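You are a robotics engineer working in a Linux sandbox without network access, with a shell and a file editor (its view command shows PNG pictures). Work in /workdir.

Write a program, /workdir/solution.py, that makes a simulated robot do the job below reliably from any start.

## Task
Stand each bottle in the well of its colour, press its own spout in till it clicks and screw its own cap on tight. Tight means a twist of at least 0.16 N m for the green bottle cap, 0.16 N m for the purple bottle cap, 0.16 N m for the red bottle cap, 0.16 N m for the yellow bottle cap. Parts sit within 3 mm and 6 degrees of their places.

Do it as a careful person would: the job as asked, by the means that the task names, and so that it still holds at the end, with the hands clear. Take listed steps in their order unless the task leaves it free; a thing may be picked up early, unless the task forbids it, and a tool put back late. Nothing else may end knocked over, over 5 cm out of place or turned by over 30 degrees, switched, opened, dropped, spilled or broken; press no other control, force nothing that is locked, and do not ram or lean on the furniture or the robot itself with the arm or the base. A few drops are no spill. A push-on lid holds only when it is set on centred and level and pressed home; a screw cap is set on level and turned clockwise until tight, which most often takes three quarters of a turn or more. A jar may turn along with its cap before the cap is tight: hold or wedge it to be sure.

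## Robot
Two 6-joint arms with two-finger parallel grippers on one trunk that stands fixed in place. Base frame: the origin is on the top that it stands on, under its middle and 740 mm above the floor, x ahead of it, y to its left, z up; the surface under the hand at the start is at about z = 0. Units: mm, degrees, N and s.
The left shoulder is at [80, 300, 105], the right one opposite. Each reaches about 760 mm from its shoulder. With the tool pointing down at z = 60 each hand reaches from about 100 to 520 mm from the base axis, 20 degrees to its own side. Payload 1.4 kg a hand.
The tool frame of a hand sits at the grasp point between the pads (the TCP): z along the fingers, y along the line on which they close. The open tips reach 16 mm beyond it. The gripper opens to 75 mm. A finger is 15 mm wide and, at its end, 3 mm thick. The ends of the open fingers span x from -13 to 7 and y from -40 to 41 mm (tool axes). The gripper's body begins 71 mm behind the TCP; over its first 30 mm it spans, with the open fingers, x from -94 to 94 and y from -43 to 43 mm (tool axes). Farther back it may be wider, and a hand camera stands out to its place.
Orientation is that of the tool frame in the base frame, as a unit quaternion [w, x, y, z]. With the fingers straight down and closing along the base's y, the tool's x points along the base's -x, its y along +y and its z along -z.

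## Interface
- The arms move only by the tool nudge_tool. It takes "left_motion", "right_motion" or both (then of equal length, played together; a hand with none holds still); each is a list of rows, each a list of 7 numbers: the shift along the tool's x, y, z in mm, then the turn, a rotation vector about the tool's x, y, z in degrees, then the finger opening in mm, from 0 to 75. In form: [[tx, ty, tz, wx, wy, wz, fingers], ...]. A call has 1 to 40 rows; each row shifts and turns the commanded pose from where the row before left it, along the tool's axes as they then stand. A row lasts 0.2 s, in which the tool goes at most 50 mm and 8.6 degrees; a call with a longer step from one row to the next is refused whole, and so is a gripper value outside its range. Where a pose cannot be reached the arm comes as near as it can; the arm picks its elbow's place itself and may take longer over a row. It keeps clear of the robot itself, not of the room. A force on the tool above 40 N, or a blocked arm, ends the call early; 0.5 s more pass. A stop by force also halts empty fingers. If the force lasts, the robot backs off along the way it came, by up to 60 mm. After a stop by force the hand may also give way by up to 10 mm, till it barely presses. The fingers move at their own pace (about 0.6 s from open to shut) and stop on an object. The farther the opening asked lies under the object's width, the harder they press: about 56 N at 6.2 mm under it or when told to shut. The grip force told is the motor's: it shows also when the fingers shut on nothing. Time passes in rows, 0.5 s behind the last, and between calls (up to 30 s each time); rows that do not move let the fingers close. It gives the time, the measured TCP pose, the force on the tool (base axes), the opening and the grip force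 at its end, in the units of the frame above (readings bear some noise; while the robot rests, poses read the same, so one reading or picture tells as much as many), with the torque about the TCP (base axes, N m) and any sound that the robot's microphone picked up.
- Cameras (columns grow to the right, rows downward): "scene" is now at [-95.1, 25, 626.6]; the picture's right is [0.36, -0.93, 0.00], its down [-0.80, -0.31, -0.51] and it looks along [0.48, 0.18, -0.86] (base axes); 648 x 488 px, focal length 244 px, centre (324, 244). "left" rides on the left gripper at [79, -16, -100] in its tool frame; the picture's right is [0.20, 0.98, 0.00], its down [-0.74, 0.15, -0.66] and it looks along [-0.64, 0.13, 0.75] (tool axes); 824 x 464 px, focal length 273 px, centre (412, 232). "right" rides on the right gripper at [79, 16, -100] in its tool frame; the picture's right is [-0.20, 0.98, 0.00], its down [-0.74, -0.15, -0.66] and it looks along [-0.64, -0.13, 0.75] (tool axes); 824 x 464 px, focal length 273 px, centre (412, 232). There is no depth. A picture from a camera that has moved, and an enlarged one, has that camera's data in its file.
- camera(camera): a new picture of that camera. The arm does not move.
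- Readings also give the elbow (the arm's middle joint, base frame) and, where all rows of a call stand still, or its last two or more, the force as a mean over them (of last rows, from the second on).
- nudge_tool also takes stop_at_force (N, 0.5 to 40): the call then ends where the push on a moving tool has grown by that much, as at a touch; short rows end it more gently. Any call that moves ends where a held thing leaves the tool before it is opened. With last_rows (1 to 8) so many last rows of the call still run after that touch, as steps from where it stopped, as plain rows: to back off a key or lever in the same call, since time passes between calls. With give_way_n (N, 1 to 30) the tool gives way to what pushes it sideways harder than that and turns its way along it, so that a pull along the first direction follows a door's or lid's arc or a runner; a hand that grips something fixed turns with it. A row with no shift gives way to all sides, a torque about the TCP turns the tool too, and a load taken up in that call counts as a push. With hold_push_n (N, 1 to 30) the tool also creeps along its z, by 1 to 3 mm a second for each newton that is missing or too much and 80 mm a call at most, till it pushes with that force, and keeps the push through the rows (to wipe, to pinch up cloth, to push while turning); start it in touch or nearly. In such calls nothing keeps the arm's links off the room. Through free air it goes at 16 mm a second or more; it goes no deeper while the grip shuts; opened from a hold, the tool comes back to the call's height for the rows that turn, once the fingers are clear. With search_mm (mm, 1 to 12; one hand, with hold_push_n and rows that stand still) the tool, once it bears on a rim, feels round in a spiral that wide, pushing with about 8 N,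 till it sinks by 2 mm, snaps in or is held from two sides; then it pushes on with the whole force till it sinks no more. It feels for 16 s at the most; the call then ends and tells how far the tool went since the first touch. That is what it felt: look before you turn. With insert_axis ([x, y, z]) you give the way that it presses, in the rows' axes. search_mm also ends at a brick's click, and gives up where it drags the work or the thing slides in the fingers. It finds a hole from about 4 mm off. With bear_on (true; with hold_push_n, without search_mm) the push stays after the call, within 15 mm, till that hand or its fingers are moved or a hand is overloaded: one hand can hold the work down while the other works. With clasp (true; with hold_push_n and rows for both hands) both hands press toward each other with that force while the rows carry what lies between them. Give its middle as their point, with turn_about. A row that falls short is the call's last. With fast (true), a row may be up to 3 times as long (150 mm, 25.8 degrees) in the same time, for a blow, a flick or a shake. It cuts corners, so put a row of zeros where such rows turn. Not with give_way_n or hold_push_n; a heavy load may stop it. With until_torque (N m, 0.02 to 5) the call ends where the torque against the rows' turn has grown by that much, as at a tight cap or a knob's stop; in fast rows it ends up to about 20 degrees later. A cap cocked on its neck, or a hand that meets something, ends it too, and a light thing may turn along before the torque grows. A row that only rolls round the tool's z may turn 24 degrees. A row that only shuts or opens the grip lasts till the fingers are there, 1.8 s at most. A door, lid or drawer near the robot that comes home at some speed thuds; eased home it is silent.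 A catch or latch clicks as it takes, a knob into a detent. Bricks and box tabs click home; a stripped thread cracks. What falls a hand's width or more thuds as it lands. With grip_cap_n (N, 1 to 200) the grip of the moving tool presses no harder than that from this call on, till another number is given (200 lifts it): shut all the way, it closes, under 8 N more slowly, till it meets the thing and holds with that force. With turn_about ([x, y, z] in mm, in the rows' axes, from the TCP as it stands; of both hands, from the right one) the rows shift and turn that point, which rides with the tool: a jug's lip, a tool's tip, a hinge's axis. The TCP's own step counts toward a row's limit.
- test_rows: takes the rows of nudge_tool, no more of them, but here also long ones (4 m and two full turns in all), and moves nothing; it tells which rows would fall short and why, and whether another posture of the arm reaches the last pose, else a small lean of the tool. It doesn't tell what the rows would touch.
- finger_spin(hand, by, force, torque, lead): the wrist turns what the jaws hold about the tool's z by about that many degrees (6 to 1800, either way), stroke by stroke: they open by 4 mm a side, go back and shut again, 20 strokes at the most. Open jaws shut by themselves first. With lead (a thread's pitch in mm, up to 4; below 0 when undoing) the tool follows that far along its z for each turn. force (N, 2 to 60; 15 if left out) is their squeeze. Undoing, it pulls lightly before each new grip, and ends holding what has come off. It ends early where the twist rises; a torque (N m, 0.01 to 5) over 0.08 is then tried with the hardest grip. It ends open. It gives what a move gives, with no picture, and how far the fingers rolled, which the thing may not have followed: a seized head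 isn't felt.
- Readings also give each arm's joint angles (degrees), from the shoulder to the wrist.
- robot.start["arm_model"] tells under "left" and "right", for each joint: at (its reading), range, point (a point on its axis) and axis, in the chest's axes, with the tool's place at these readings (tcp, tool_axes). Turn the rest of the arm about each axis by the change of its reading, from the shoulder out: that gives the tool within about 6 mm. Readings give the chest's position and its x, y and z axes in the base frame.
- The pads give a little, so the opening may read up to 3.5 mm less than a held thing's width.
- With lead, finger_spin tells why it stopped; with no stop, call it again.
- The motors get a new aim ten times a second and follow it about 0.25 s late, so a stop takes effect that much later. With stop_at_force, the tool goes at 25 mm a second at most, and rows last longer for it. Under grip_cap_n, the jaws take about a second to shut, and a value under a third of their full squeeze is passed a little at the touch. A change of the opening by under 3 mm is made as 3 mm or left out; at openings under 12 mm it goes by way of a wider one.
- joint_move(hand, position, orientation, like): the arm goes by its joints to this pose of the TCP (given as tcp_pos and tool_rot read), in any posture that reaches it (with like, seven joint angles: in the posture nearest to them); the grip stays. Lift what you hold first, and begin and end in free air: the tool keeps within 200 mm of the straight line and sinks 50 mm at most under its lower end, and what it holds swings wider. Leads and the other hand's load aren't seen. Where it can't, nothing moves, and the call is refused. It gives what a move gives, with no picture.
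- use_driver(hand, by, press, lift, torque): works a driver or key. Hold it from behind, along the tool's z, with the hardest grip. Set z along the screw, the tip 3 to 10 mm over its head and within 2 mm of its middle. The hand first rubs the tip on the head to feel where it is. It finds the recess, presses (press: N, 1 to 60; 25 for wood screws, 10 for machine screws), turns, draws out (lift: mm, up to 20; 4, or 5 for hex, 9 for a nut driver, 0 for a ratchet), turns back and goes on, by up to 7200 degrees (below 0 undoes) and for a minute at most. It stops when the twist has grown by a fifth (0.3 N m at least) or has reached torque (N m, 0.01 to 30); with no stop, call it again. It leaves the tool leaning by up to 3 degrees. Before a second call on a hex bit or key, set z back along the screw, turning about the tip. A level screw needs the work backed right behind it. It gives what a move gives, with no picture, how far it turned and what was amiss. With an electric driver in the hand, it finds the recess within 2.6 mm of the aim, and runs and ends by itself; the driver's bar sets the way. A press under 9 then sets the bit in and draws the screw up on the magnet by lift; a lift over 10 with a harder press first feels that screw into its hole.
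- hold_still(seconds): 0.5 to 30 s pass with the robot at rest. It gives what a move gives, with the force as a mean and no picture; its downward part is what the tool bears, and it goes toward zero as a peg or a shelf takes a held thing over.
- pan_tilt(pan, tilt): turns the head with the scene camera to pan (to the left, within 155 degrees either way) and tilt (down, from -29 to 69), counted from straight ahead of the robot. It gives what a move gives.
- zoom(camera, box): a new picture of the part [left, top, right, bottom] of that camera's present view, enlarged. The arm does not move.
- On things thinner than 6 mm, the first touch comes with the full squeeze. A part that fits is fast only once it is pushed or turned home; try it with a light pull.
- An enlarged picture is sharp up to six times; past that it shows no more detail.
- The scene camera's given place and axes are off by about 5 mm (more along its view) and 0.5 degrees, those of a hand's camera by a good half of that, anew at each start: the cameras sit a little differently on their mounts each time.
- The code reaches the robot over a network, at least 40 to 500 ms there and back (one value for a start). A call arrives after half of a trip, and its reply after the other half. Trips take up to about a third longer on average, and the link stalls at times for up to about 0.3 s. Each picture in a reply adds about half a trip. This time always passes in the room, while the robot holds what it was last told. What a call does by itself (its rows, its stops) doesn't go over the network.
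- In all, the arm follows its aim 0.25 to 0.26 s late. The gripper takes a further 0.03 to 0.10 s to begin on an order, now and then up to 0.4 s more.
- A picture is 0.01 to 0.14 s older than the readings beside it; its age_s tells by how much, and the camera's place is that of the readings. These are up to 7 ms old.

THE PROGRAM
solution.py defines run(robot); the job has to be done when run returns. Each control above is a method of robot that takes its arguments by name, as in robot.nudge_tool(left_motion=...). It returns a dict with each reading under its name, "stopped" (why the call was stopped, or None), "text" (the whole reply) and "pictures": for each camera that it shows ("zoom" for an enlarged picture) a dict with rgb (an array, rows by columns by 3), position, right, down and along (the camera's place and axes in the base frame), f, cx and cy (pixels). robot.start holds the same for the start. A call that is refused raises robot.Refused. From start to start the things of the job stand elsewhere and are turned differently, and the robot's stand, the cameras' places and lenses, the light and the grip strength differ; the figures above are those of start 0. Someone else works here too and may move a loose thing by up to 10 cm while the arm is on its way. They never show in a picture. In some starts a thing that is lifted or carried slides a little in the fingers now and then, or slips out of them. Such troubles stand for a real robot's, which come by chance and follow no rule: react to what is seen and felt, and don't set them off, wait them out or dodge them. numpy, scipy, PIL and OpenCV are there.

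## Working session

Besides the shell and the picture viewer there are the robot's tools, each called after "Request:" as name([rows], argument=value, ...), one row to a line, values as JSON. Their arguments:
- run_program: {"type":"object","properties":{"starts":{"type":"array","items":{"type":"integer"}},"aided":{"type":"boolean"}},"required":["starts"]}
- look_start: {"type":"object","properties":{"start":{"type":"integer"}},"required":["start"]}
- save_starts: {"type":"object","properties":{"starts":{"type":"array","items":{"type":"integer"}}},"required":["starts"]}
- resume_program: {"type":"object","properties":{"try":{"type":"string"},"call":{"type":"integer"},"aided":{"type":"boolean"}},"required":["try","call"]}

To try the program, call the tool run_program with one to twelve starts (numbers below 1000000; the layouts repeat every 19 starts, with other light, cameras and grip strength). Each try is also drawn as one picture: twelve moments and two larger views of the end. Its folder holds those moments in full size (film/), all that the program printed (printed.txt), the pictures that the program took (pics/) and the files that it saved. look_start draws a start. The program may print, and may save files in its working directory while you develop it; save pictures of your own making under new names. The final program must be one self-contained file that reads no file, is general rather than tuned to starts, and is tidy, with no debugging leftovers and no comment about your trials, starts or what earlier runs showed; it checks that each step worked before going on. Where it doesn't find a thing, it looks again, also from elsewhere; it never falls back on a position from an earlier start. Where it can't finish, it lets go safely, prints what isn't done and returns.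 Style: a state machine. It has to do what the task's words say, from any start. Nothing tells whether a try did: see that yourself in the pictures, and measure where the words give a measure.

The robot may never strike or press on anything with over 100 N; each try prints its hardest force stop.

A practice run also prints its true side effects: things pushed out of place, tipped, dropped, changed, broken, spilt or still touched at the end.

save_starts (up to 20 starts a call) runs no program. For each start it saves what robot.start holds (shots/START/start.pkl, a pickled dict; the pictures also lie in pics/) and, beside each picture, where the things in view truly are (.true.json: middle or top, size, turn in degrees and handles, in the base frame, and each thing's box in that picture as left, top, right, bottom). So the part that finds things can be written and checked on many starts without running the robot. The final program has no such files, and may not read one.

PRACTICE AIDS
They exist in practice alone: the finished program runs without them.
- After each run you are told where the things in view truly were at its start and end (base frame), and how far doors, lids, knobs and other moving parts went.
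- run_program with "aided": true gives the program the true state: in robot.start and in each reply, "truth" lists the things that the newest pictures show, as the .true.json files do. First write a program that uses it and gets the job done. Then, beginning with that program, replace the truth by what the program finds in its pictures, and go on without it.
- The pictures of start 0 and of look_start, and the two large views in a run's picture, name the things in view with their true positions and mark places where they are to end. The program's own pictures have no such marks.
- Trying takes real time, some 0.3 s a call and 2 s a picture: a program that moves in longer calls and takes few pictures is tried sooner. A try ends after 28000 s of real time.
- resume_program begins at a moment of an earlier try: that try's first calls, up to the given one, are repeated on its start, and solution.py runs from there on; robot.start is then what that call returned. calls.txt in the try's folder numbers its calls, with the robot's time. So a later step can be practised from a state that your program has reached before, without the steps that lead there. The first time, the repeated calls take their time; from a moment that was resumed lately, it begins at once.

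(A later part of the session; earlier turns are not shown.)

```bash
cd /workdir/runs/023_start16 && ls d02[01]* d0220* d039* d04[0-2]* d047* d048* d07[0-3]* | tr '\n' ' '; cd /workdir; cat dev/mont.py; sed -n '/^\[187\]/,/^\[221\]/p;/^\[464\]/,/^\[500\]/p' runs/023_start16/log.txt | cut -c1-200
```

```text
d0207_fit.jpg d0209_fit.jpg d0219_fit.jpg d0391_fit.jpg d0393_fit.jpg d0396_fit.jpg d0399_fit.jpg d0401_fit.jpg d0403_fit.jpg d0406_fit.jpg d0408_fit.jpg d0410_fit.jpg d0413_fit.jpg d0470_fit.jpg d0706_fit.jpg d0709_fit.jpg d0712_fit.jpg d0715_fit.jpg d0730_fit.jpg d0732_fit.jpg d0735_fit.jpg d0738_fit.jpg import sys
from PIL import Image, ImageDraw
def mont(files,cols,out='v/m.png',w=None):
    ims=[Image.open(f).convert('RGB') if isinstance(f,str) else Image.fromarray(f) for f in files]
    w=w or max(i.width for i in ims)
    ims=[i.resize((w,int(i.height*w/i.width)),Image.LANCZOS) if i.width!=w else i for i in ims]
    h=max(i.height for i in ims)
    im=Image.new('RGB',(w*cols,h*((len(ims)+cols-1)//cols)))
    for k,(i,f) in enumerate(zip(ims,files)):
        if isinstance(f,str): ImageDraw.Draw(i).text((3,3),f.split('/')[-1],fill=(255,0,255))
        im.paste(i,((k%cols)*w,(k//cols)*h))
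    im.save(out)
if __name__=='__main__':
    mont(sys.argv[3:],int(sys.argv[1]),w=int(sys.argv[2]) or None)
[187] fit [-2.5  0.6  3.6 -0.  -0.1 -0. ] [2.2 1.9 1.4] rack:0.39 board:0.95 green cap:0.94 purple cap:0.96 red cap:0.89 yellow cap:0.91 green spout:0.56 purple spout:0.92 yellow spout:0.67
[187] == approach green spout left stage cost 17.9 w10 o17.0 pitch 89 t=0 cpu=34
[189] fit [-0.6  1.1  0.1 -0.1  0.2  0. ] [0.5 0.5 0.3] rack:0.71 board:0.55 purple cap:0.83 yellow cap:0.88 green spout:0.77 purple spout:0.83 yellow spout:0.83
[192] fit [ 0.  -0.5 -0.1 -0.1  0.   0. ] [0.4 0.5 0.3] rack:0.77 green spout:0.63 yellow spout:0.95
[192] == grasp green spout left stage cost 9.3 w10 o17.0 pitch 90 t=0 cpu=35
[207] fit [-0.  0.  0. -0. -0. -0.] [0. 0. 0.] green spout:0.64[ 3.7  0.1 -1. ]
[207] == carry t=0 cpu=35
[208] == lay_down t=284 cpu=35
[209] fit [-0. -0.  0.  0.  0.  0.] [0. 0. 0.] green spout:0.81[ 0.5  0.3 -1. ]
[219] fit [-0.3  0.2 -0.  -0.  -0.   0. ] [0.5 0.6 0.4] rack:0.70 purple cap:0.82 red cap:0.89 green spout:0.96 purple spout:0.84 yellow spout:0.90
[219] == choose t=0 cpu=36
[221] fit [-3.7  0.7  2.  -0.  -0.3  0. ] [2.1 1.8 1.3] rack:0.38 board:0.95 green cap:0.93 purple cap:0.97 red cap:0.87 yellow cap:0.89 green spout:0.95 purple spout:0.92 yellow spout:0.66
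[464] fit [ 0.3 -0.2  3.9  0.1  0.1  0. ] [2.2 1.8 1.2] rack:0.32 board:0.96 purple bottle:0.29 red bottle:0.32 yellow bottle:0.33 green cap:0.91 purple cap:0.96 yellow cap:0.91 yellow spout:0.71
[464] found red cap [465.4 -84.4  16. ] tilt 90 ev 0.24
[464] changed green spout [423.  396.9  10.3] [370.7 124.7  16. ] dot -0.0 ev 0.00
[464] == approach green spout left  cost 5.5 w20.4 o34.4 pitch 60 t=0 cpu=56
[467] changed red cap [465.4 -84.4  16. ] [465.5 -83.9  16. ] dot -1.0 ev 1.58
[467] changed green spout [370.7 124.7  16. ] [376.4 127.   10.3] dot 0.0 ev 0.00
[467] fit [ 0.6 -0.1  0.3  0.   0.  -0.1] [0.4 0.3 0.4] rack:0.40 red bottle:0.33 yellow bottle:0.58 green cap:0.85 red cap:0.77 green spout:0.87 yellow spout:0.80
[470] fit [ 0.3  0.  -0.3 -0.  -0.  -0. ] [0.6 0.6 0.6] rack:0.24 yellow spout:0.91
[470] == grasp green spout left  cost 9.3 w20.4 o36.4 pitch 70 t=0 cpu=57
[490] fit [ 0.  0. -0. -0.  0. -0.] [0. 0. 0.] green spout:0.20[-0.5 -0.   0.1]
[490] == carry t=0 cpu=57
[491] == fit t=683 cpu=57
[493] fit [-0.3 -0.2  0.3 -0.3  0.1  0.1] [0.4 0.4 0.4] rack:0.49 green bottle:0.49 purple bottle:0.28 red bottle:0.54 green cap:0.53
[494] fit [ 0.  0. -0. -0.  0. -0.] [0. 0. 0.] green spout:0.14[-1.7 -0.2  1.6]
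[496] fit [-0.2 -0.  -0.  -0.1  0.1  0. ] [0.4 0.4 0.4] rack:0.54 green bottle:0.61 purple bottle:0.29 red bottle:0.45
[502]   in 0 0.37874257084146734 [ 3.2 -0.2  6.4] [0.2, -0.9, 2.1]
[503]   wiggled [ 1.1 -0.6  6.7] [0.2, 0.5, 0.5]
[506]   in -2.5 0.17958488389677996 [-0.7  2.1  9.6] [-1.7, 0.9, 5.1]
[507]   wiggled [-1.3  2.1  9.4] [0.8, 1.0, 2.0]
[511]   in 2.5 0.28904295740827024 [3.3 0.2 6.2] [-0.1, -0.9, 1.5]
[512]   wiggled [ 3.3 -0.   6.3] [-0.4, 0.7, 1.3]
[515] fit [ 0.2 -0.7  0.2 -0.1  0.   0. ] [0.4 0.4 0.4] rack:0.55 green bottle:0.47 purple bottle:0.30 red bottle:0.53 yellow bottle:0.24 green cap:0.56
[516] fit [ 0.  0. -0. -0.  0. -0.] [0. 0. 0.] green spout:0.14[-1.7 -0.2  1.5]
[518] fit [ 0.  -0.5 -0.   0.   0.   0. ] [0.4 0.4 0.4] rack:0.56 green bottle:0.61 purple bottle:0.31 red bottle:0.42
[524]   in 0 0.4393246353891982 [2.3 1.2 9.1] [-0.6, -0.5, 2.9]
[525]   wiggled [-0.1 -1.4  7.6] [-0.2, 0.8, 1.4]
[531]   in -4.5 -0.5794569081568568 [-1.2  2.7 10.4] [-0.7, -1.1, 4.7]
[532]   wiggled [-2.2  2.5  9.8] [-0.4, -0.5, 0.4]
[537]   in 4.5 -0.46680293420759256 [6.8 0.5 8.4] [-2.1, 1.9, 2.9]
[538]   wiggled [ 4.6 -2.   6.5] [-0.6, 0.3, 1.2]
[541] fit [-0.  -0.1  0.3 -0.1  0.   0. ] [0.4 0.4 0.4] rack:0.55 green bottle:0.49 purple bottle:0.31 red bottle:0.53 green cap:0.54
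[542] fit [ 0.  0. -0. -0.  0. -0.] [0. 0. 0.] green spout:0.15[-1.9 -0.1  1.9]
[546] fit [-0.2  0.5  0.1  0.1  0.   0. ] [0.4 0.4 0.4] rack:0.54 green bottle:0.67 purple bottle:0.31 red bottle:0.46
[549]   in -1.5 -0.16619691431344563 [0.8 1.6 9.6] [-1.4, -0.4, 3.8]
[550]   wiggled [0.5 1.1 9. ] [0.6, 0.5, 2.2]
[554]   in 1.5 0.33872052078083925 [ 3.3  0.5 10. ] [-3.2, 1.2, 5.5]
[555]   wiggled [1.7 0.2 7.2] [0.0, 0.1, 0.4]
[556]   in 1.5 -4.769441355095253 [ 5.1 -0.1  6.3] [-1.7, 3.0, 4.3]
[557]   wiggled [2.2 0.2 6.9] [0.4, 0.2, 0.9]
[562]   in -6.5 -0.07180414007744673 [-3.4  2.2 10.1] [-1.8, -0.2, 5.4]
[563]   wiggled [-4.   1.2  9.8] [-0.1, -0.9, 2.4]
[563] fit: the green spout does not go in
[563] == recover t=820 cpu=59
[565] == carry t=823 cpu=61
[566] == lay_down t=831 cpu=61
[567] fit [ 0.  0. -0. -0.  0. -0.] [0. 0. 0.] green spout:0.16[-1.7 -0.1  1.7]
[579] changed green spout [176.4 390.7  10.3] [172.4 360.   10.3] dot -1.0 ev 0.00
[579] fit [-0.2 -0.2 -0.5  0.2 -0.1 -0.3] [0.2 0.3 0.3] rack:0.77 green bottle:0.39 purple bottle:0.49 green spout:0.60
[579] == choose t=0 cpu=61
[581] fit [ 0.2 -0.3  3.9  0.1  0.1  0. ] [2.1 1.8 1.2] rack:0.30 board:0.97 purple bottle:0.28 red bottle:0.31 yellow bottle:0.35 green cap:0.91 purple cap:0.96 red cap:0.86 yellow cap:0.92 yellow sp
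[581] == approach yellow spout left  cost 7.0 w20.4 o34.4 pitch 79 t=0 cpu=62
[584] fit [ 0.3  0.2  0.1 -0.1 -0.  -0.1] [0.5 0.4 0.4] rack:0.95 yellow bottle:0.42 green cap:0.89 purple cap:0.83 red cap:0.74 yellow spout:0.82
[587] fit [-0.2  0.1 -0.1 -0.   0.   0. ] [0.4 0.4 0.6] rack:0.96 yellow spout:0.82
[587] == grasp yellow spout left  cost 7.1 w20.4 o34.4 pitch 79 t=0 cpu=62
[606] fit [-0.  0.  0. -0. -0. -0.] [0. 0. 0.] yellow spout:0.72[ 1.1 -0.  -1.5]
[606] == carry t=0 cpu=63
[607] == fit t=885 cpu=63
[611] fit [-0.8 -0.8 -0.1  0.1 -0.   0.1] [0.3 0.4 0.3] rack:0.44 green bottle:0.32 purple bottle:0.19 red bottle:0.45 yellow bottle:0.54
[612] fit [-0.  0.  0. -0. -0. -0.] [0. 0. 0.] yellow spout:0.62[ 0.4  0.  -0.6]
[617] fit [-0.7 -0.8  0.   0.1 -0.1  0.1] [0.3 0.4 0.3] rack:0.40 green bottle:0.34 purple bottle:0.28 red bottle:0.50 yellow bottle:0.49
[623]   in 0 -0.2052337195893017 [1.6 1.5 8.6] [-0.6, 0.6, 2.4]
[624]   wiggled [-1.   1.1  2.9] [-1.0, -3.9, -0.8]
[625]   home [1.7 0.8 0.6] [-0.2, -0.5, 3.3]
[629] fit [-0.3  0.1 -0.1  0.1  0.   0.1] [0.5 0.6 0.4] green bottle:0.24 red bottle:0.45 yellow bottle:1.01
[629] fit [ 0. -0.  0.  0. -0. -0.] [0. 0. 0.] yellow spout:0.84
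[629]   inspect yellow spout 0.58 0.36 1.4
[629] == press t=0 cpu=64
[632] fit [ 0.3  0.4 -0.1 -0.  -0.  -0.2] [0.3 0.3 0.2] rack:0.70 board:1.00 green bottle:0.37 purple bottle:0.40 red bottle:0.38 yellow bottle:0.74 green cap:0.88 purple cap:0.95 red cap:0.89
[633] fit [ 0.3  0.   0.   0.   0.  -0. ] [0.4 0.4 0.3] rack:0.72 purple bottle:0.46 red bottle:0.57 yellow bottle:0.98 green cap:0.86 purple cap:0.88
[633] fit [ 0. -0. -0. -0.  0. -0.] [0. 0. 0.] yellow spout:0.82
[633]   inspect yellow spout 0.94 0.0 2.8
[644] SOUND heard snap
[644]   press 19 [-0.09, 0.58, 17.16] [-1.9 -0.4 -2. ]
[647] fit [ 0.2 -0.  -0.   0.   0.   0. ] [0.4 0.4 0.3] rack:0.74 purple bottle:0.44 red bottle:0.59 yellow bottle:0.98 green cap:0.88 purple cap:0.89
[647] fit [ 0.  0. -0.  0. -0.  0.] [0. 0. 0.] yellow spout:0.84
[647]   inspect yellow spout 0.94 0.03 2.0
[647] == choose t=0 cpu=65
[649] fit [-0.6 -1.   4.   0.1  0.1 -0. ] [2.1 1.5 1.2] rack:0.32 board:0.95 purple bottle:0.36 red bottle:0.32 yellow bottle:0.36 green cap:0.89 purple cap:0.95 red cap:0.84 yellow cap:0.90
[649] == approach green spout left  cost 11.7 w20.4 o44.4 pitch 70 t=0 cpu=65
[653] fit [ 0.5  0.5  0.2  0.  -0.1  0. ] [0.6 0.5 0.5] rack:0.97
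[653] approach: the green spout is gone
[653] == recover t=0 cpu=65
[656] STOP stopped in row 1 (left hand): the arm was blocked (arm near the robot's body); the commanded pose is now the measured one [('left hand out of reach, approached as far as the arm can', "row 
[656] recover: the left arm was stopped: stopped in row 1 (left hand): the arm was blocked (arm near the robot's body); the commanded pose is now the measured one
[656] == recover t=954 cpu=65
[656] == choose t=954 cpu=65
[659] fit [-0.2 -1.3  3.2  0.2  0.1 -0. ] [2.1 1.6 1.3] rack:0.32 board:0.94 purple bottle:0.31 red bottle:0.34 yellow bottle:0.35 green cap:0.91 purple cap:0.95 red cap:0.86 yellow cap:0.90
[659] == search t=0 cpu=65
[670] fit [-1.3 -0.4  2.3  0.1 -0.1  0. ] [1.9 1.9 1.1] rack:0.37 board:0.97 red bottle:0.23 yellow bottle:0.43 purple cap:0.92 red cap:0.95 yellow cap:0.94
[681] fit [ 3.4 -1.6  2.3  0.   0.  -0. ] [2.1 1.9 1.2] rack:0.34 board:0.99 red bottle:0.27 yellow bottle:0.50 purple cap:0.93 red cap:0.92 yellow cap:0.95
[693] fit [-1.1  4.1  3.   0.1  0.1 -0.1] [1.4 1.1 0.9] rack:0.56 board:0.98 green cap:0.91 purple cap:0.85 red cap:0.93 yellow cap:0.93
[694] == choose t=992 cpu=68
[695] fit [-0.5 -1.1  3.3  0.2  0.1 -0. ] [2.1 1.6 1.2] rack:0.30 board:0.95 purple bottle:0.34 red bottle:0.30 yellow bottle:0.36 green cap:0.91 purple cap:0.91 red cap:0.88 yellow cap:0.91
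[695] == search t=0 cpu=69
[706] fit [ 0.3  0.1  3.   0.   0.1 -0. ] [1.8 2.  1. ] rack:0.38 board:0.98 red bottle:0.22 yellow bottle:0.44 purple cap:0.92 red cap:0.93 yellow cap:0.94
[706] found green spout [150.7 523.5  16. ] tilt 0 ev 0.00
[706] == choose t=0 cpu=69
[709] fit [-0.  -2.9  4.2  0.2  0.1  0. ] [2.2 1.7 1.2] rack:0.29 board:0.93 purple bottle:0.29 red bottle:0.35 yellow bottle:0.33 green cap:0.89 purple cap:0.94 red cap:0.86 yellow cap:0.90
[709] == approach green spout left  cost 5.7 w20.4 o34.4 pitch 70 t=0 cpu=70
[712] changed green spout [150.7 523.5  16. ] [150.1 537.9  16. ] dot 1.0 ev 0.00
[712] fit [ 0.7 -0.1  0.4 -0.1 -0.1 -0.1] [0.6 0.5 0.5] rack:0.81 green bottle:0.67 green spout:0.73
[715] fit [ 0.   0.  -0.1 -0.  -0.   0. ] [0.8 0.7 0.6] green spout:0.51
[715] == grasp green spout left  cost 5.6 w20.4 o34.4 pitch 70 t=0 cpu=71
[726] grasp: the fingers closed to 14.2 mm on the green spout
[726] == recover t=1034 cpu=71
[730] fit [ 0.2 -0.3 -0.4 -0.   0.  -0. ] [0.6 0.4 0.4] rack:0.99 green spout:0.61
[730] == choose t=0 cpu=71
[732] fit [-0.1 -0.8  3.1  0.1  0.   0. ] [2.1 1.6 1.2] rack:0.29 board:0.96 purple bottle:0.29 red bottle:0.32 yellow bottle:0.31 green cap:0.90 purple cap:0.92 red cap:0.87 yellow cap:0.89
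[732] == approach green spout left  cost 5.6 w20.4 o34.4 pitch 70 t=0 cpu=72
[735] changed green spout [152.2 546.7  16. ] [153.  548.4  10.3] dot 0.0 ev 0.00
[735] fit [-0.4  0.1 -0.   0.1  0.  -0.1] [0.4 0.5 0.5] rack:0.84 green bottle:0.72 green spout:0.86
[738] fit [ 0.   0.  -0.3 -0.  -0.  -0. ] [0.7 0.7 0.6] green spout:0.99
[738] == grasp green spout left  cost 10.7 w20.4 o36.4 pitch 60 t=0 cpu=72
[747] fit [-0. -0.  0.  0. -0.  0.] [0. 0. 0.] green spout:0.37[0.2 0.1 0.2]
[747] == carry t=0 cpu=72
[748] == fit t=1067 cpu=73
[751] fit [ 1.3  0.7  0.4  0.   0.2 -0.1] [0.4 0.3 0.4] rack:0.43 board:0.97 purple bottle:0.36 red bottle:0.46 yellow bottle:0.51 green cap:0.80 red cap:0.90 yellow cap:0.77
[752] fit [-0. -0.  0.  0. -0.  0.] [0. 0. 0.] green spout:0.33[0.2 0.1 0.1]
[754] fit [ 0.9  0.7  0.1 -0.1  0.1  0.1] [0.4 0.3 0.4] rack:0.44 board:0.97 purple bottle:0.37 red bottle:0.46 yellow bottle:0.46 green cap:0.80 red cap:0.93 yellow cap:0.78
[760]   in 0 0.48403637093990426 [-0.3  0.1  4.9] [-0.6, -0.5, 0.5]
[761]   wiggled [ 0.5 -0.6  2.3] [-0.2, -0.5, 0.5]
[762]   home [ 0.6 -0.3  1.9] [-0.2, -1.2, 3.4]
[766] fit [0.5 0.3 0.3 0.1 0.1 0. ] [0.5 0.4 0.4] rack:0.54 green bottle:0.35 purple bottle:0.44 red bottle:0.49 yellow bottle:0.53 green cap:0.92
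[766] fit [ 0. -0. -0. -0. -0.  0.] [0. 0. 0.] green spout:0.76
[766]   inspect green spout 1.0 0.0 5.1
[766] == press t=0 cpu=74
[769] fit [-0.4 -0.2  0.  -0.1  0.  -0. ] [0.5 0.5 0.4] rack:0.40 green bottle:0.34 purple bottle:0.69 green cap:0.90
[770] fit [-0.2 -0.  -0.2 -0.1  0.  -0. ] [0.5 0.5 0.4] rack:0.47 green bottle:0.36 purple bottle:0.65 green cap:0.96
[770] fit [ 0.  0. -0.  0. -0.  0.] [0. 0. 0.] green spout:0.98
[770]   inspect green spout 0.97 0.03 3.1
[776] SOUND heard snap
[776]   press 19 [0.61, 0.42, 16.7] [-0.8  0.8 -1.9]
[779] fit [-0.   0.2 -0.1 -0.   0.  -0. ] [0.5 0.5 0.4] rack:0.48 green bottle:0.36 purple bottle:0.62 green cap:0.87
[779] fit [ 0.  0. -0.  0. -0.  0.] [0. 0. 0.] green spout:0.99
[779]   inspect green spout 0.97 0.03 2.2
[779] == choose t=0 cpu=74
[781] fit [-0.6 -0.9  3.7  0.1  0.1 -0. ] [2.1 1.8 1.3] rack:0.32 board:0.94 purple bottle:0.28 red bottle:0.34 yellow bottle:0.35 green cap:0.91 purple cap:0.94 red cap:0.87 yellow cap:0.90
[781] == approach red cap right stage cost 8.7 w32 o46.0 pitch 71 t=0 cpu=77
[783] changed green cap [397.4 384.9  15.1] [395.6 368.4  15.1] dot 1.0 ev 1.71
[783] fit [-0.9  3.   3.4  0.1 -0.  -0.1] [0.8 0.9 0.6] rack:0.94 green cap:0.89 purple cap:0.80 red cap:0.98
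[786] fit [ 0.  -0.  -0.2  0.   0.   0. ] [0.9 1.  0.5] red cap:0.97
[786] == grasp red cap right stage cost 2.6 w32 o46.0 pitch 71 t=0 cpu=78
[798] fit [-0. -0.  0.  0. -0.  0.] [0. 0. 0.] red cap:0.57[ 0.8  0.3 -2.6]
[798] == carry t=0 cpu=78
[799] == lay_down t=1143 cpu=78
[800] fit [-0.  0.  0. -0. -0. -0.] [0. 0. 0.] red cap:0.55[ 0.5  0.1 -0.5]
[812] fit [-0.2 -1.3 -0.  -0.1  0.1 -0. ] [0.2 0.2 0.2] rack:0.42 yellow bottle:0.44 purple cap:0.91 red cap:0.93
[812] == choose t=0 cpu=79
[815] fit [ 0.3 -2.   3.9  0.2  0.2 -0. ] [2.1 1.9 1.2] rack:0.30 board:0.93 purple bottle:0.27 red bottle:0.37 yellow bottle:0.36 green cap:0.92 purple cap:0.93 red cap:0.87 yellow cap:0.89
[815] == approach purple cap left stage cost 6.8 w32 o46.0 pitch 80 t=0 cpu=83
[818] fit [-0.2 -0.2 -0.4  0.  -0.1  0. ] [0.9 0.8 0.4] board:0.82 purple cap:0.87 red cap:0.81
[821] fit [ 0.   0.   0.1  0.  -0.  -0. ] [0.9 0.8 0.4] board:0.99 purple cap:0.87 red cap:0.86
[821] == grasp purple cap left stage cost 1.7 w32 o46.0 pitch 80 t=0 cpu=83
[834] fit [-0. -0. -0.  0. -0.  0.] [0. 0. 0.] purple cap:0.67[ 0.6  0.1 -0.2]
[834] == carry t=0 cpu=83
[835] == lay_down t=1207 cpu=84
[836] fit [ 0.  0. -0. -0. -0. -0.] [0. 0. 0.] purple cap:0.55[-0.1  0.1  0. ]
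[846] fit [-0.3 -0.1 -0.1  0.   0.1 -0. ] [0.6 0.5 0.4] rack:0.96 purple cap:0.78
< truncated lines 185-318 >
...= approach red cap left stage cost 5.8 w32 o46.0 pitch 89 t=0 cpu=228
[1243] fit [ 0.   0.2  0.9 -0.2  0.1  0. ] [0.8 0.8 0.4] board:0.83 red cap:0.88
[1246] changed red cap [315.5  97.8  15.8] [299.7  24.7  16.1] dot -0.2 ev 0.00
[1246] fit [ 0.  -0.  -0.1  0.   0.  -0. ] [0.8 0.8 0.6] red cap:0.60
[1248] fit [ 0.1 -0.  -0.1  0.   0.1 -0. ] [1.  1.  0.5] board:0.81 red cap:0.94
[1248] == grasp red cap left stage cost 2.7 w32 o46.0 pitch 90 t=0 cpu=229
[1261] fit [-0. -0.  0.  0. -0.  0.] [0. 0. 0.] red cap:0.65[ 0.6  0.  -0.6]
[1261] == carry t=0 cpu=229
[1262] == lay_down t=1932 cpu=229
[1263] fit [-0. -0.  0.  0. -0.  0.] [0. 0. 0.] red cap:0.62[ 0.1 -0.  -0.3]
[1275] fit [-0.1 -0.1 -0.4  0.1 -0.1 -0. ] [0.9 0.9 0.4] board:0.99 red cap:0.91
[1275] == choose t=0 cpu=229
[1277] fit [ 0.8 -1.3  3.7  0.1  0.2 -0. ] [2.  1.5 1.1] rack:0.40 board:0.98 purple bottle:0.41 red bottle:0.36 yellow bottle:0.43 green cap:0.95 red cap:0.94 yellow cap:0.86
[1277] == search t=0 cpu=230
[1288] fit [ 0.6 -0.8  3.3  0.1  0.1  0. ] [2.  2.  1.1] rack:0.39 board:0.98 red bottle:0.21 yellow bottle:0.44 red cap:0.93 yellow cap:0.91
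[1299] fit [ 3.1 -1.4  2.3  0.   0.  -0. ] [2.2 2.  1.2] rack:0.33 board:0.99 red bottle:0.21 yellow bottle:0.46 red cap:0.95 yellow cap:0.89
[1311] fit [-0.5  3.8  3.   0.1  0.1 -0. ] [1.5 1.1 0.9] rack:0.54 board:0.98 green cap:0.89 red cap:0.91 yellow cap:0.91
[1311] found red spout [  146.8 -1108.4    10.3] tilt 90 ev 0.00
[1312] == choose t=1985 cpu=232
[1313] fit [-0.3 -1.1  3.4  0.1  0.1 -0. ] [2.2 1.7 1.3] rack:0.30 board:0.97 purple bottle:0.34 red bottle:0.32 yellow bottle:0.35 green cap:0.89 red cap:0.94 yellow cap:0.81
[1313] == approach red cap left stage cost 6.0 w32 o46.0 pitch 89 t=0 cpu=236
[1316] fit [-0.   0.   0.2  0.  -0.   0. ] [0.9 0.9 0.4] board:0.99 red cap:0.89
[1319] fit [ 0.   0.  -0.3 -0.   0.  -0. ] [0.9 1.  0.4] red cap:0.90
[1319] == grasp red cap left stage cost 2.0 w32 o46.0 pitch 90 t=0 cpu=237
[1339] fit [-0. -0.  0.  0. -0.  0.] [0. 0. 0.] red cap:0.64[ 1.1  0.7 -1. ]
[1339] == carry t=0 cpu=237
[1340] == lay_down t=2025 cpu=237
[1341] fit [-0.  0.  0. -0. -0. -0.] [0. 0. 0.] red cap:0.64[ 0.3 -0.  -0.4]
[1351] fit [-0.2  0.3  0.1  0.1 -0.  -0. ] [0.4 0.5 0.4] rack:0.92 board:0.99 red cap:0.83
[1351] == choose t=0 cpu=237
[1353] fit [ 1.9 -1.6  4.2  0.2  0.3 -0. ] [1.9 1.6 1.1] rack:0.39 board:0.97 purple bottle:0.37 red bottle:0.37 yellow bottle:0.39 green cap:0.93 red cap:0.93 yellow cap:0.87
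[1353] == search t=0 cpu=237
[1364] fit [ 1.7 -1.   3.8  0.1  0.2  0.1] [1.9 2.  1. ] rack:0.39 board:0.98 red bottle:0.27 yellow bottle:0.44 red cap:0.92 yellow cap:0.91
[1375] fit [ 3.6 -1.6  2.6  0.   0.1 -0. ] [2.1 2.  1.2] rack:0.34 board:0.99 red bottle:0.26 yellow bottle:0.47 red cap:0.92 yellow cap:0.91
[1387] fit [-0.9  3.6  2.9  0.1  0.1 -0. ] [1.5 1.1 0.9] rack:0.55 board:0.97 green cap:0.89 red cap:0.85 yellow cap:0.93
[1387] changed green cap [397.1 384.8  15.9] [397.2 384.7  15.9] dot -1.0 ev 0.15
[1388] == choose t=2075 cpu=240
[1389] fit [ 1.9 -0.9  4.5  0.1  0.3 -0. ] [1.9 1.5 1.1] rack:0.39 board:0.97 purple bottle:0.34 red bottle:0.35 yellow bottle:0.39 green cap:0.93 red cap:0.93 yellow cap:0.86
[1389] == search t=0 cpu=240
[1400] fit [ 0.8 -1.   3.3  0.1  0.1  0. ] [1.9 2.  1. ] rack:0.38 board:0.98 red bottle:0.20 yellow bottle:0.41 red cap:0.92 yellow cap:0.92
[1411] fit [ 3.5 -1.4  2.5  0.   0.1 -0. ] [2.1 2.  1.2] rack:0.33 board:0.99 red bottle:0.23 yellow bottle:0.51 red cap:0.93 yellow cap:0.91
[1423] fit [-0.5  3.8  3.4  0.1  0.1 -0. ] [1.5 1.1 0.9] rack:0.53 board:0.98 red bottle:0.40 green cap:0.89 red cap:0.89 yellow cap:0.91
[1424] == choose t=2108 cpu=243
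[1425] fit [ 1.6 -1.1  4.2  0.1  0.3 -0. ] [2.  1.5 1.1] rack:0.39 board:0.98 purple bottle:0.35 red bottle:0.37 yellow bottle:0.39 green cap:0.92 red cap:0.92 yellow cap:0.86
[1425] == approach purple cap left  cost 3.8 w32 o46.0 pitch 60 t=0 cpu=244
[1428] found red spout [203.9 413.1  10.2] tilt 90 ev 0.00
[1428] fit [ 0.7 -0.7 -0.  -0.1 -0.   0. ] [0.8 0.7 0.5] rack:0.94 purple cap:0.88 red spout:0.90
[1431] fit [ 0.   0.  -0.5 -0.   0.  -0. ] [1.  0.9 0.5] purple cap:0.89
[1431] == grasp purple cap left  cost 3.9 w32 o46.0 pitch 60 t=0 cpu=244
[1445] fit [-0.  0.  0. -0.  0.  0.] [0. 0. 0.] purple cap:0.68[-0.2 -0.3  0.3]
[1445] == carry t=0 cpu=244
[1446] == fit t=2140 cpu=244
[1450] fit [ 0.2  0.1  0.3  0.  -0.   0. ] [0.6 0.5 0.6] green bottle:0.51 purple bottle:0.53 red bottle:0.77 yellow bottle:0.79
[1451] fit [ 0.  0. -0. -0. -0. -0.] [0. 0. 0.] purple cap:0.67[ 0.1 -0.1  0.4]
[1453] fit [-0.2 -0.5  0.7  0.1 -0.  -0. ] [0.6 0.5 0.5] green bottle:0.78 purple bottle:0.67 red bottle:0.72 yellow bottle:0.69
[1459]   in 0 23.169982439645096 [-0.5  1.3 25.2] [0.4, 0.6, 1.1]
[1460]   in 0 13.175446195942087 [ 0.9  1.6 18.6] [0.5, 1.0, 3.3]
[1461]   wiggled [-0.7  0.3 12.5] [-1.0, -1.0, 0.6]
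[1462]   in 0 0.5321755457115813 [ 0.3 -0.4  3.6] [-0.6, -0.7, 1.4]
[1463]   home [-0.2 -1.1  0.8] [-2.0, 1.7, 6.0]
[1467] fit [ 0.1 -0.1 -0.1 -0.1  0.   0. ] [0.6 0.6 0.5] green bottle:0.51 purple bottle:0.61 red bottle:0.76 yellow bottle:0.49 green cap:0.60
[1467] fit [ 0.  0. -0.  0.  0.  0.] [0. 0. 0.] purple cap:0.81
[1467]   inspect purple cap 1.0 0.0 9.2
[1467] == screw t=0 cpu=245
[1469] fit [ 0.6 -0.3 -0.  -0.1 -0.  -0.1] [0.5 0.6 0.4] rack:0.37 purple bottle:0.27 red bottle:0.82 green cap:0.90 red spout:0.97
[1470] fit [ 0.3  0.1 -0.8  0.   0.1  0. ] [0.5 0.6 0.5] rack:0.41 purple bottle:0.28 red bottle:0.30 red spout:0.95
[1470] fit [-0.  0.  0.  0.  0. -0.] [0. 0. 0.] purple cap:0.75
[1470]   inspect purple cap 1.0 0.0 8.5
[1476]   twist 150 150 0.07 30.9 False
[1480]   twist 300 149 0.04 31.0 False
[1484]   twist 450 149 0.01 31.0 False
[1488]   twist 600 150 0.04 31.0 False
[1492]   twist 750 150 0.03 31.0 False
[1496]   twist 900 150 0.03 31.1 False
[1500]   twist 1050 150 0.07 31.0 False
[1504] STOP stopped in row 6 (left hand): the torque grew by the amount asked; the commanded pose is now the measured one []
[1504]   twist 1200 27 0.07 31.1 True
[1508]   step 5 0.18
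[1509]   step 10 0.14
[1510]   step 15 0.22
[1511]   step 20 0.21
[1512]   step 25 0.37
[1512]   twist 1350 23 0.07 30.2 True
[1515] fit [ 0.3  0.2 -0.8  0.1 -0.1  0.1] [0.5 0.5 0.4] rack:0.55 green bottle:0.47 purple bottle:0.62 green cap:0.82 red spout:0.95
[1515] fit [-0.  0.  0.  0.  0.  0.] [0. 0. 0.] purple cap:0.67
[1515]   inspect purple cap 1.0 0.0 0.3
[1515] == choose t=0 cpu=250
[1518] fit [ 1.3 -2.1  3.8  0.2  0.2  0. ] [2.  1.7 1.1] rack:0.40 board:0.98 purple bottle:0.29 red bottle:0.36 yellow bottle:0.43 green cap:0.91 red cap:0.93 yellow cap:0.87
[1518] == approach red spout left stage cost 13.1 w32 o46.0 pitch 89 t=0 cpu=256
[1521] fit [-0.6  0.7  0.2  0.1 -0.   0.2] [0.4 0.5 0.4] rack:0.51 green bottle:0.31 purple bottle:0.29 green cap:0.83 red spout:0.92
[1524] fit [-0.1  0.3 -0.5 -0.  -0.1  0.1] [0.4 0.5 0.4] rack:0.78 red spout:0.93
[1524] == grasp red spout left stage cost 6.3 w32 o46.0 pitch 90 t=0 cpu=256
[1537] fit [-0.  0.  0. -0.  0. -0.] [0. 0. 0.] red spout:0.72[ 0.7 -0.2 -1.2]
[1537] == carry t=0 cpu=256
[1538] == lay_down t=2350 cpu=256
[1539] fit [-0.  0.  0. -0. -0. -0.] [0. 0. 0.] red spout:0.78[ 0.4 -0.1 -0.6]
[1549] fit [ 0.  -0.   0.3  0.  -0.   0. ] [0.8 0.7 0.6] red spout:0.90
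[1549] == choose t=0 cpu=257
[1551] fit [ 1.5 -1.6  4.   0.2  0.2 -0. ] [1.9 1.5 1.1] rack:0.39 board:0.98 purple bottle:0.28 red bottle:0.38 yellow bottle:0.45 green cap:0.92 red cap:0.90 yellow cap:0.85
[1551] == approach red spout left  cost 5.6 w20.4 o34.4 pitch 59 t=0 cpu=257
[1554] fit [0.1 0.1 0.2 0.  0.  0.1] [0.6 0.7 0.5] rack:0.45 green bottle:0.38 purple bottle:0.34 green cap:0.63 red spout:0.92
[1557] fit [-0.   0.  -0.2 -0.  -0.  -0. ] [0.8 0.8 0.6] red spout:0.97
[1557] == grasp red spout left  cost 5.7 w20.4 o34.4 pitch 59 t=0 cpu=257
[1567] fit [-0. -0.  0.  0. -0.  0.] [0. 0. 0.] red spout:0.62[ 1.8  0.1 -1.2]
[1567] == carry t=0 cpu=257
[1568] == fit t=2393 cpu=258
[1571] fit [-0.7  0.1  0.8 -0.1  0.  -0.1] [0.3 0.5 0.4] rack:0.28 red bottle:0.38 yellow bottle:0.37
[1572] fit [-0. -0.  0.  0. -0.  0.] [0. 0. 0.] red spout:0.72[ 0.5  0.1 -0.5]
[1574] fit [-0.4 -0.1  0.5 -0.  -0.  -0. ] [0.3 0.5 0.4] rack:0.26 red bottle:0.43 yellow bottle:0.44
[1580]   in 0 1.95045688738999 [0.3 0.1 3.5] [-1.1, 0.0, 0.4]
[1581]   home [1.1 2.7 0.6] [-2.7, -0.3, 1.6]
[1585] found green cap [396.4 384.1  16. ] tilt 90 ev 0.96
[1585] fit [-0.3 -0.2  0.  -0.  -0.  -0.1] [0.4 0.5 0.4] rack:0.33 red bottle:0.71 green cap:0.63
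[1585] fit [0. 0. 0. 0. 0. 0.] [0. 0. 0.] red spout:0.86
[1585]   inspect red spout 0.69 0.31 0.7
[1585] == press t=0 cpu=259
[1588] fit [ 0.2  0.   0.1  0.1 -0.1 -0.1] [0.3 0.3 0.2] rack:0.65 green bottle:0.41 purple bottle:0.27 red bottle:0.61 yellow bottle:0.49 green cap:0.79 red cap:0.83
[1589] fit [-0.1 -0.1 -0.3  0.  -0.1 -0. ] [0.3 0.4 0.2] rack:0.73 green bottle:0.56 purple bottle:0.33 red bottle:0.83 yellow bottle:0.65 green cap:0.83 red cap:0.86
[1589] fit [ 0. -0. -0. -0. -0. -0.] [0. 0. 0.] red spout:0.79
[1589]   inspect red spout 0.97 0.03 2.9
[1602] SOUND heard snap
[1602]   press 24 [-0.21, -0.27, 21.37] [-0.5  1.  -3.1]
[1605] fit [-0.1  0.2 -0.6  0.1 -0.   0.2] [0.3 0.4 0.2] rack:0.75 green bottle:0.59 purple bottle:0.33 red bottle:0.81 yellow bottle:0.59 green cap:0.81 red cap:0.90
[1605] fit [ 0. -0. -0. -0. -0. -0.] [0. 0. 0.] red spout:0.79
[1605]   inspect red spout 0.97 0.03 1.8
[1605] == choose t=0 cpu=259
[1607] fit [ 0.5 -0.5  4.   0.1  0.2 -0.1] [2.  1.5 1.1] rack:0.39 board:0.98 purple bottle:0.32 red bottle:0.34 yellow bottle:0.42 green cap:0.87 red cap:0.93 yellow cap:0.84
[1607] == approach red cap right  cost 3.0 w32 o46.0 pitch 59 t=0 cpu=260
[1610] fit [ 0.8  0.6  0.4 -0.1  0.1 -0. ] [0.6 0.6 0.4] rack:0.78 board:0.92 red cap:0.93 yellow cap:0.93
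[1613] fit [-0.   0.  -0.3 -0.  -0.  -0. ] [0.8 0.8 0.4] red cap:0.95
[1613] == grasp red cap right  cost 3.1 w32 o46.0 pitch 60 t=0 cpu=260
[1630] fit [ 0. -0.  0.  0.  0.  0.] [0. 0. 0.] red cap:0.66[-0.9  0.1 -0.2]
[1630] == carry t=0 cpu=260
[1631] == fit t=2480 cpu=261
[1636] fit [-0.6 -0.6 -0.4 -0.2  0.1  0.1] [0.6 0.6 0.6] rack:0.30 red bottle:0.91 green cap:0.67
[1637] fit [-0. -0.  0.  0. -0.  0.] [0. 0. 0.] red cap:0.69[ 0.2  0.1 -0.2]
[1640] fit [-1.1 -0.1  0.  -0.1  0.1  0.2] [0.5 0.6 0.5] rack:0.31 red bottle:0.83 green cap:0.62
[1646]   in 0 22.324731205380772 [ 0.2 -0.7 22.5] [1.4, 3.5, 0.8]
[1647]   in 0 10.519918035585135 [ 0.2 -0.8 10.9] [0.8, 2.1, 0.5]
[1648]   in 0 -1.0667116907849845 [0.9 0.2 3.4] [0.3, 1.1, 0.6]
[1649]   home [ 0.4 -0.3 -0.6] [-0.3, 0.5, 1.2]
[1653] fit [ 0.8  0.2  0.1 -0.  -0.3 -0.2] [0.4 0.6 0.5] rack:0.32 green bottle:0.39 purple bottle:0.37 red bottle:0.81
[1653] fit [-0. -0. -0. -0.  0. -0.] [0. 0. 0.] red cap:0.93
[1653]   inspect red cap 1.0 0.0 9.2
[1653] == screw t=0 cpu=261
[1658] fit [-0.1  0.1 -0.3  0.   0.   0. ] [0.5 0.4 0.4] rack:0.43 red bottle:0.47 yellow bottle:0.57 green cap:0.94
[1659] fit [-0.1  0.1 -0.5  0.  -0.   0. ] [0.4 0.4 0.4] rack:0.46 red bottle:0.70 green cap:0.91
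[1659] fit [ 0. -0.  0. -0. -0. -0.] [0. 0. 0.] red cap:0.65
[1659]   inspect red cap 1.0 0.0 8.2
[1665]   twist 150 149 0.06 30.5 False
[1669]   twist 300 150 0.05 30.2 False
[1673]   twist 450 150 0.02 30.2 False
[1677]   twist 600 150 0.05 30.4 False
[1681]   twist 750 150 0.09 30.4 False
[1685]   twist 900 150 0.03 30.5 False
[1689]   twist 1050 150 0.02 30.6 False
[1693] STOP stopped in row 26 (left hand): the held thing left the tool; the commanded pose is now the measured one []
[1693]   twist 1200 151 0.02 0.0 True
[1697]   step 5 0.09
[1698]   step 10 0.34
[1698]   twist 1350 7 0.02 30.2 True
[1701] fit [ 0.3 -0.4 -0.5 -0.  -0.  -0. ] [0.4 0.4 0.4] rack:0.58 purple bottle:0.22 red bottle:0.55 green cap:0.91
[1701] fit [-0.  0.  0.  0.  0.  0.] [0. 0. 0.] red cap:0.57
[1701]   inspect red cap 1.0 0.0 -1.0
[1701] == choose t=0 cpu=262
[1704] fit [-0.5 -0.6  3.2  0.1  0.1 -0. ] [2.1 1.5 1.1] rack:0.40 board:0.98 purple bottle:0.36 red bottle:0.31 yellow bottle:0.42 green cap:0.79 yellow cap:0.89
[1704] == approach green cap left  cost 6.3 w32 o46.0 pitch 72 t=0 cpu=262
[1707] fit [-0.1  0.4  0.3 -0.1  0.   0. ] [0.4 0.5 0.5] rack:0.31 purple bottle:0.25 red bottle:0.30 green cap:0.92
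[1710] fit [ 0.1 -0.1 -0.3 -0.1 -0.  -0.1] [0.4 0.7 0.5] rack:0.62 green cap:0.88
[1710] == grasp green cap left  cost 6.4 w32 o46.0 pitch 71 t=0 cpu=263
[1728] fit [ 0.  0. -0. -0.  0. -0.] [0. 0. 0.] green cap:0.43[-0.1 -1.  -0.1]
[1728] == carry t=0 cpu=263
[1729] == fit t=2704 cpu=263
[1732] fit [ 0.6 -0.3  0.2  0.1 -0.1 -0.4] [0.7 0.4 0.7] rack:0.23 board:0.97 green bottle:0.24 red bottle:0.18 yellow bottle:0.22 yellow cap:0.75
[1733] fit [-0. -0.  0.  0. -0.  0.] [0. 0. 0.] green cap:0.40[1.4 0.7 1.4]
[1735] fit [ 0.5 -0.4  0.5 -0.   0.  -0.2] [0.6 0.3 0.6] rack:0.26 board:0.96 green bottle:0.21 purple bottle:0.25 red bottle:0.33 yellow bottle:0.20 yellow cap:0.73
[1737]   in 0 23.186900561253495 [-0.2  1.2 23.3] [0.1, 0.8, 0.2]
[1738]   in 0 11.31018495291768 [ 0.7  1.6 18.3] [-0.6, -0.1, 3.1]
[1739]   wiggled [ 0.2  1.5 18.5] [1.0, 0.3, 2.1]
[1745]   in -2.5 22.546203320731664 [ 2.1  0.5 23.3] [0.2, 0.1, 0.1]
[1746]   in -2.5 11.286489848261525 [ 1.5 -0.9 11.3] [-0.2, -0.1, 0.4]
[1747]   in -2.5 -0.7144890628553213 [2.3 0.3 1.6] [0.0, -0.5, 1.1]
[1748]   home [2.7 0.3 0.3] [-0.8, -2.3, 2.4]
[1752] fit [-0.4  0.1  0.6 -0.  -0.   0.4] [0.6 0.5 0.5] rack:0.31 green bottle:0.40 red bottle:0.26
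[1752] fit [-0.  0. -0.  0.  0.  0.] [0. 0. 0.] green cap:0.58
[1752]   inspect green cap 1.0 0.0 9.2
[1752] == screw t=0 cpu=264
[1754] fit [-0.2  0.6 -0.9  0.   0.1  0. ] [0.5 0.5 0.3] rack:0.33 green bottle:0.22 purple bottle:0.43
[1755] fit [-0.   0.1 -0.4  0.   0.   0.1] [0.5 0.5 0.5] rack:0.32 green bottle:0.23
[1755] fit [-0. -0.  0.  0.  0.  0.] [0. 0. 0.] green cap:0.66
[1755]   inspect green cap 0.94 0.0 8.4
[1760]   twist 150 150 0.05 30.5 False
[1764]   twist 300 150 0.04 30.4 False
[1768]   twist 450 150 0.02 30.5 False
[1772]   twist 600 149 0.03 30.5 False
[1776]   twist 750 150 0.05 30.5 False
[1780]   twist 900 150 0.03 30.7 False
[1784]   twist 1050 150 0.05 30.8 False
[1788] STOP stopped in row 6 (left hand): the torque grew by the amount asked; the commanded pose is now the measured one []
[1788]   twist 1200 28 0.05 30.8 True
[1792]   step 5 0.2
[1793]   step 10 0.26
[1794]   step 15 0.27
[1795]   step 20 0.23
[1796]   step 25 0.15
[1797]   step 30 0.16
[1798]   step 35 0.46
[1798]   twist 1350 32 0.05 30.4 True
[1801] fit [ 0.3 -0.1 -0.6 -0.  -0.   0.1] [0.5 0.5 0.4] rack:0.54 green bottle:0.37
[1801] fit [-0.  0.  0.  0. -0.  0.] [0. 0. 0.] green cap:0.67
[1801]   inspect green cap 1.0 0.0 -1.0
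[1801] == choose t=0 cpu=265
[1803] == report t=2886 cpu=265
[1803] Not done: yellow capls: cannot access 'd0220*': No such file or directory
ls: cannot access 'd048*': No such file or directory
```

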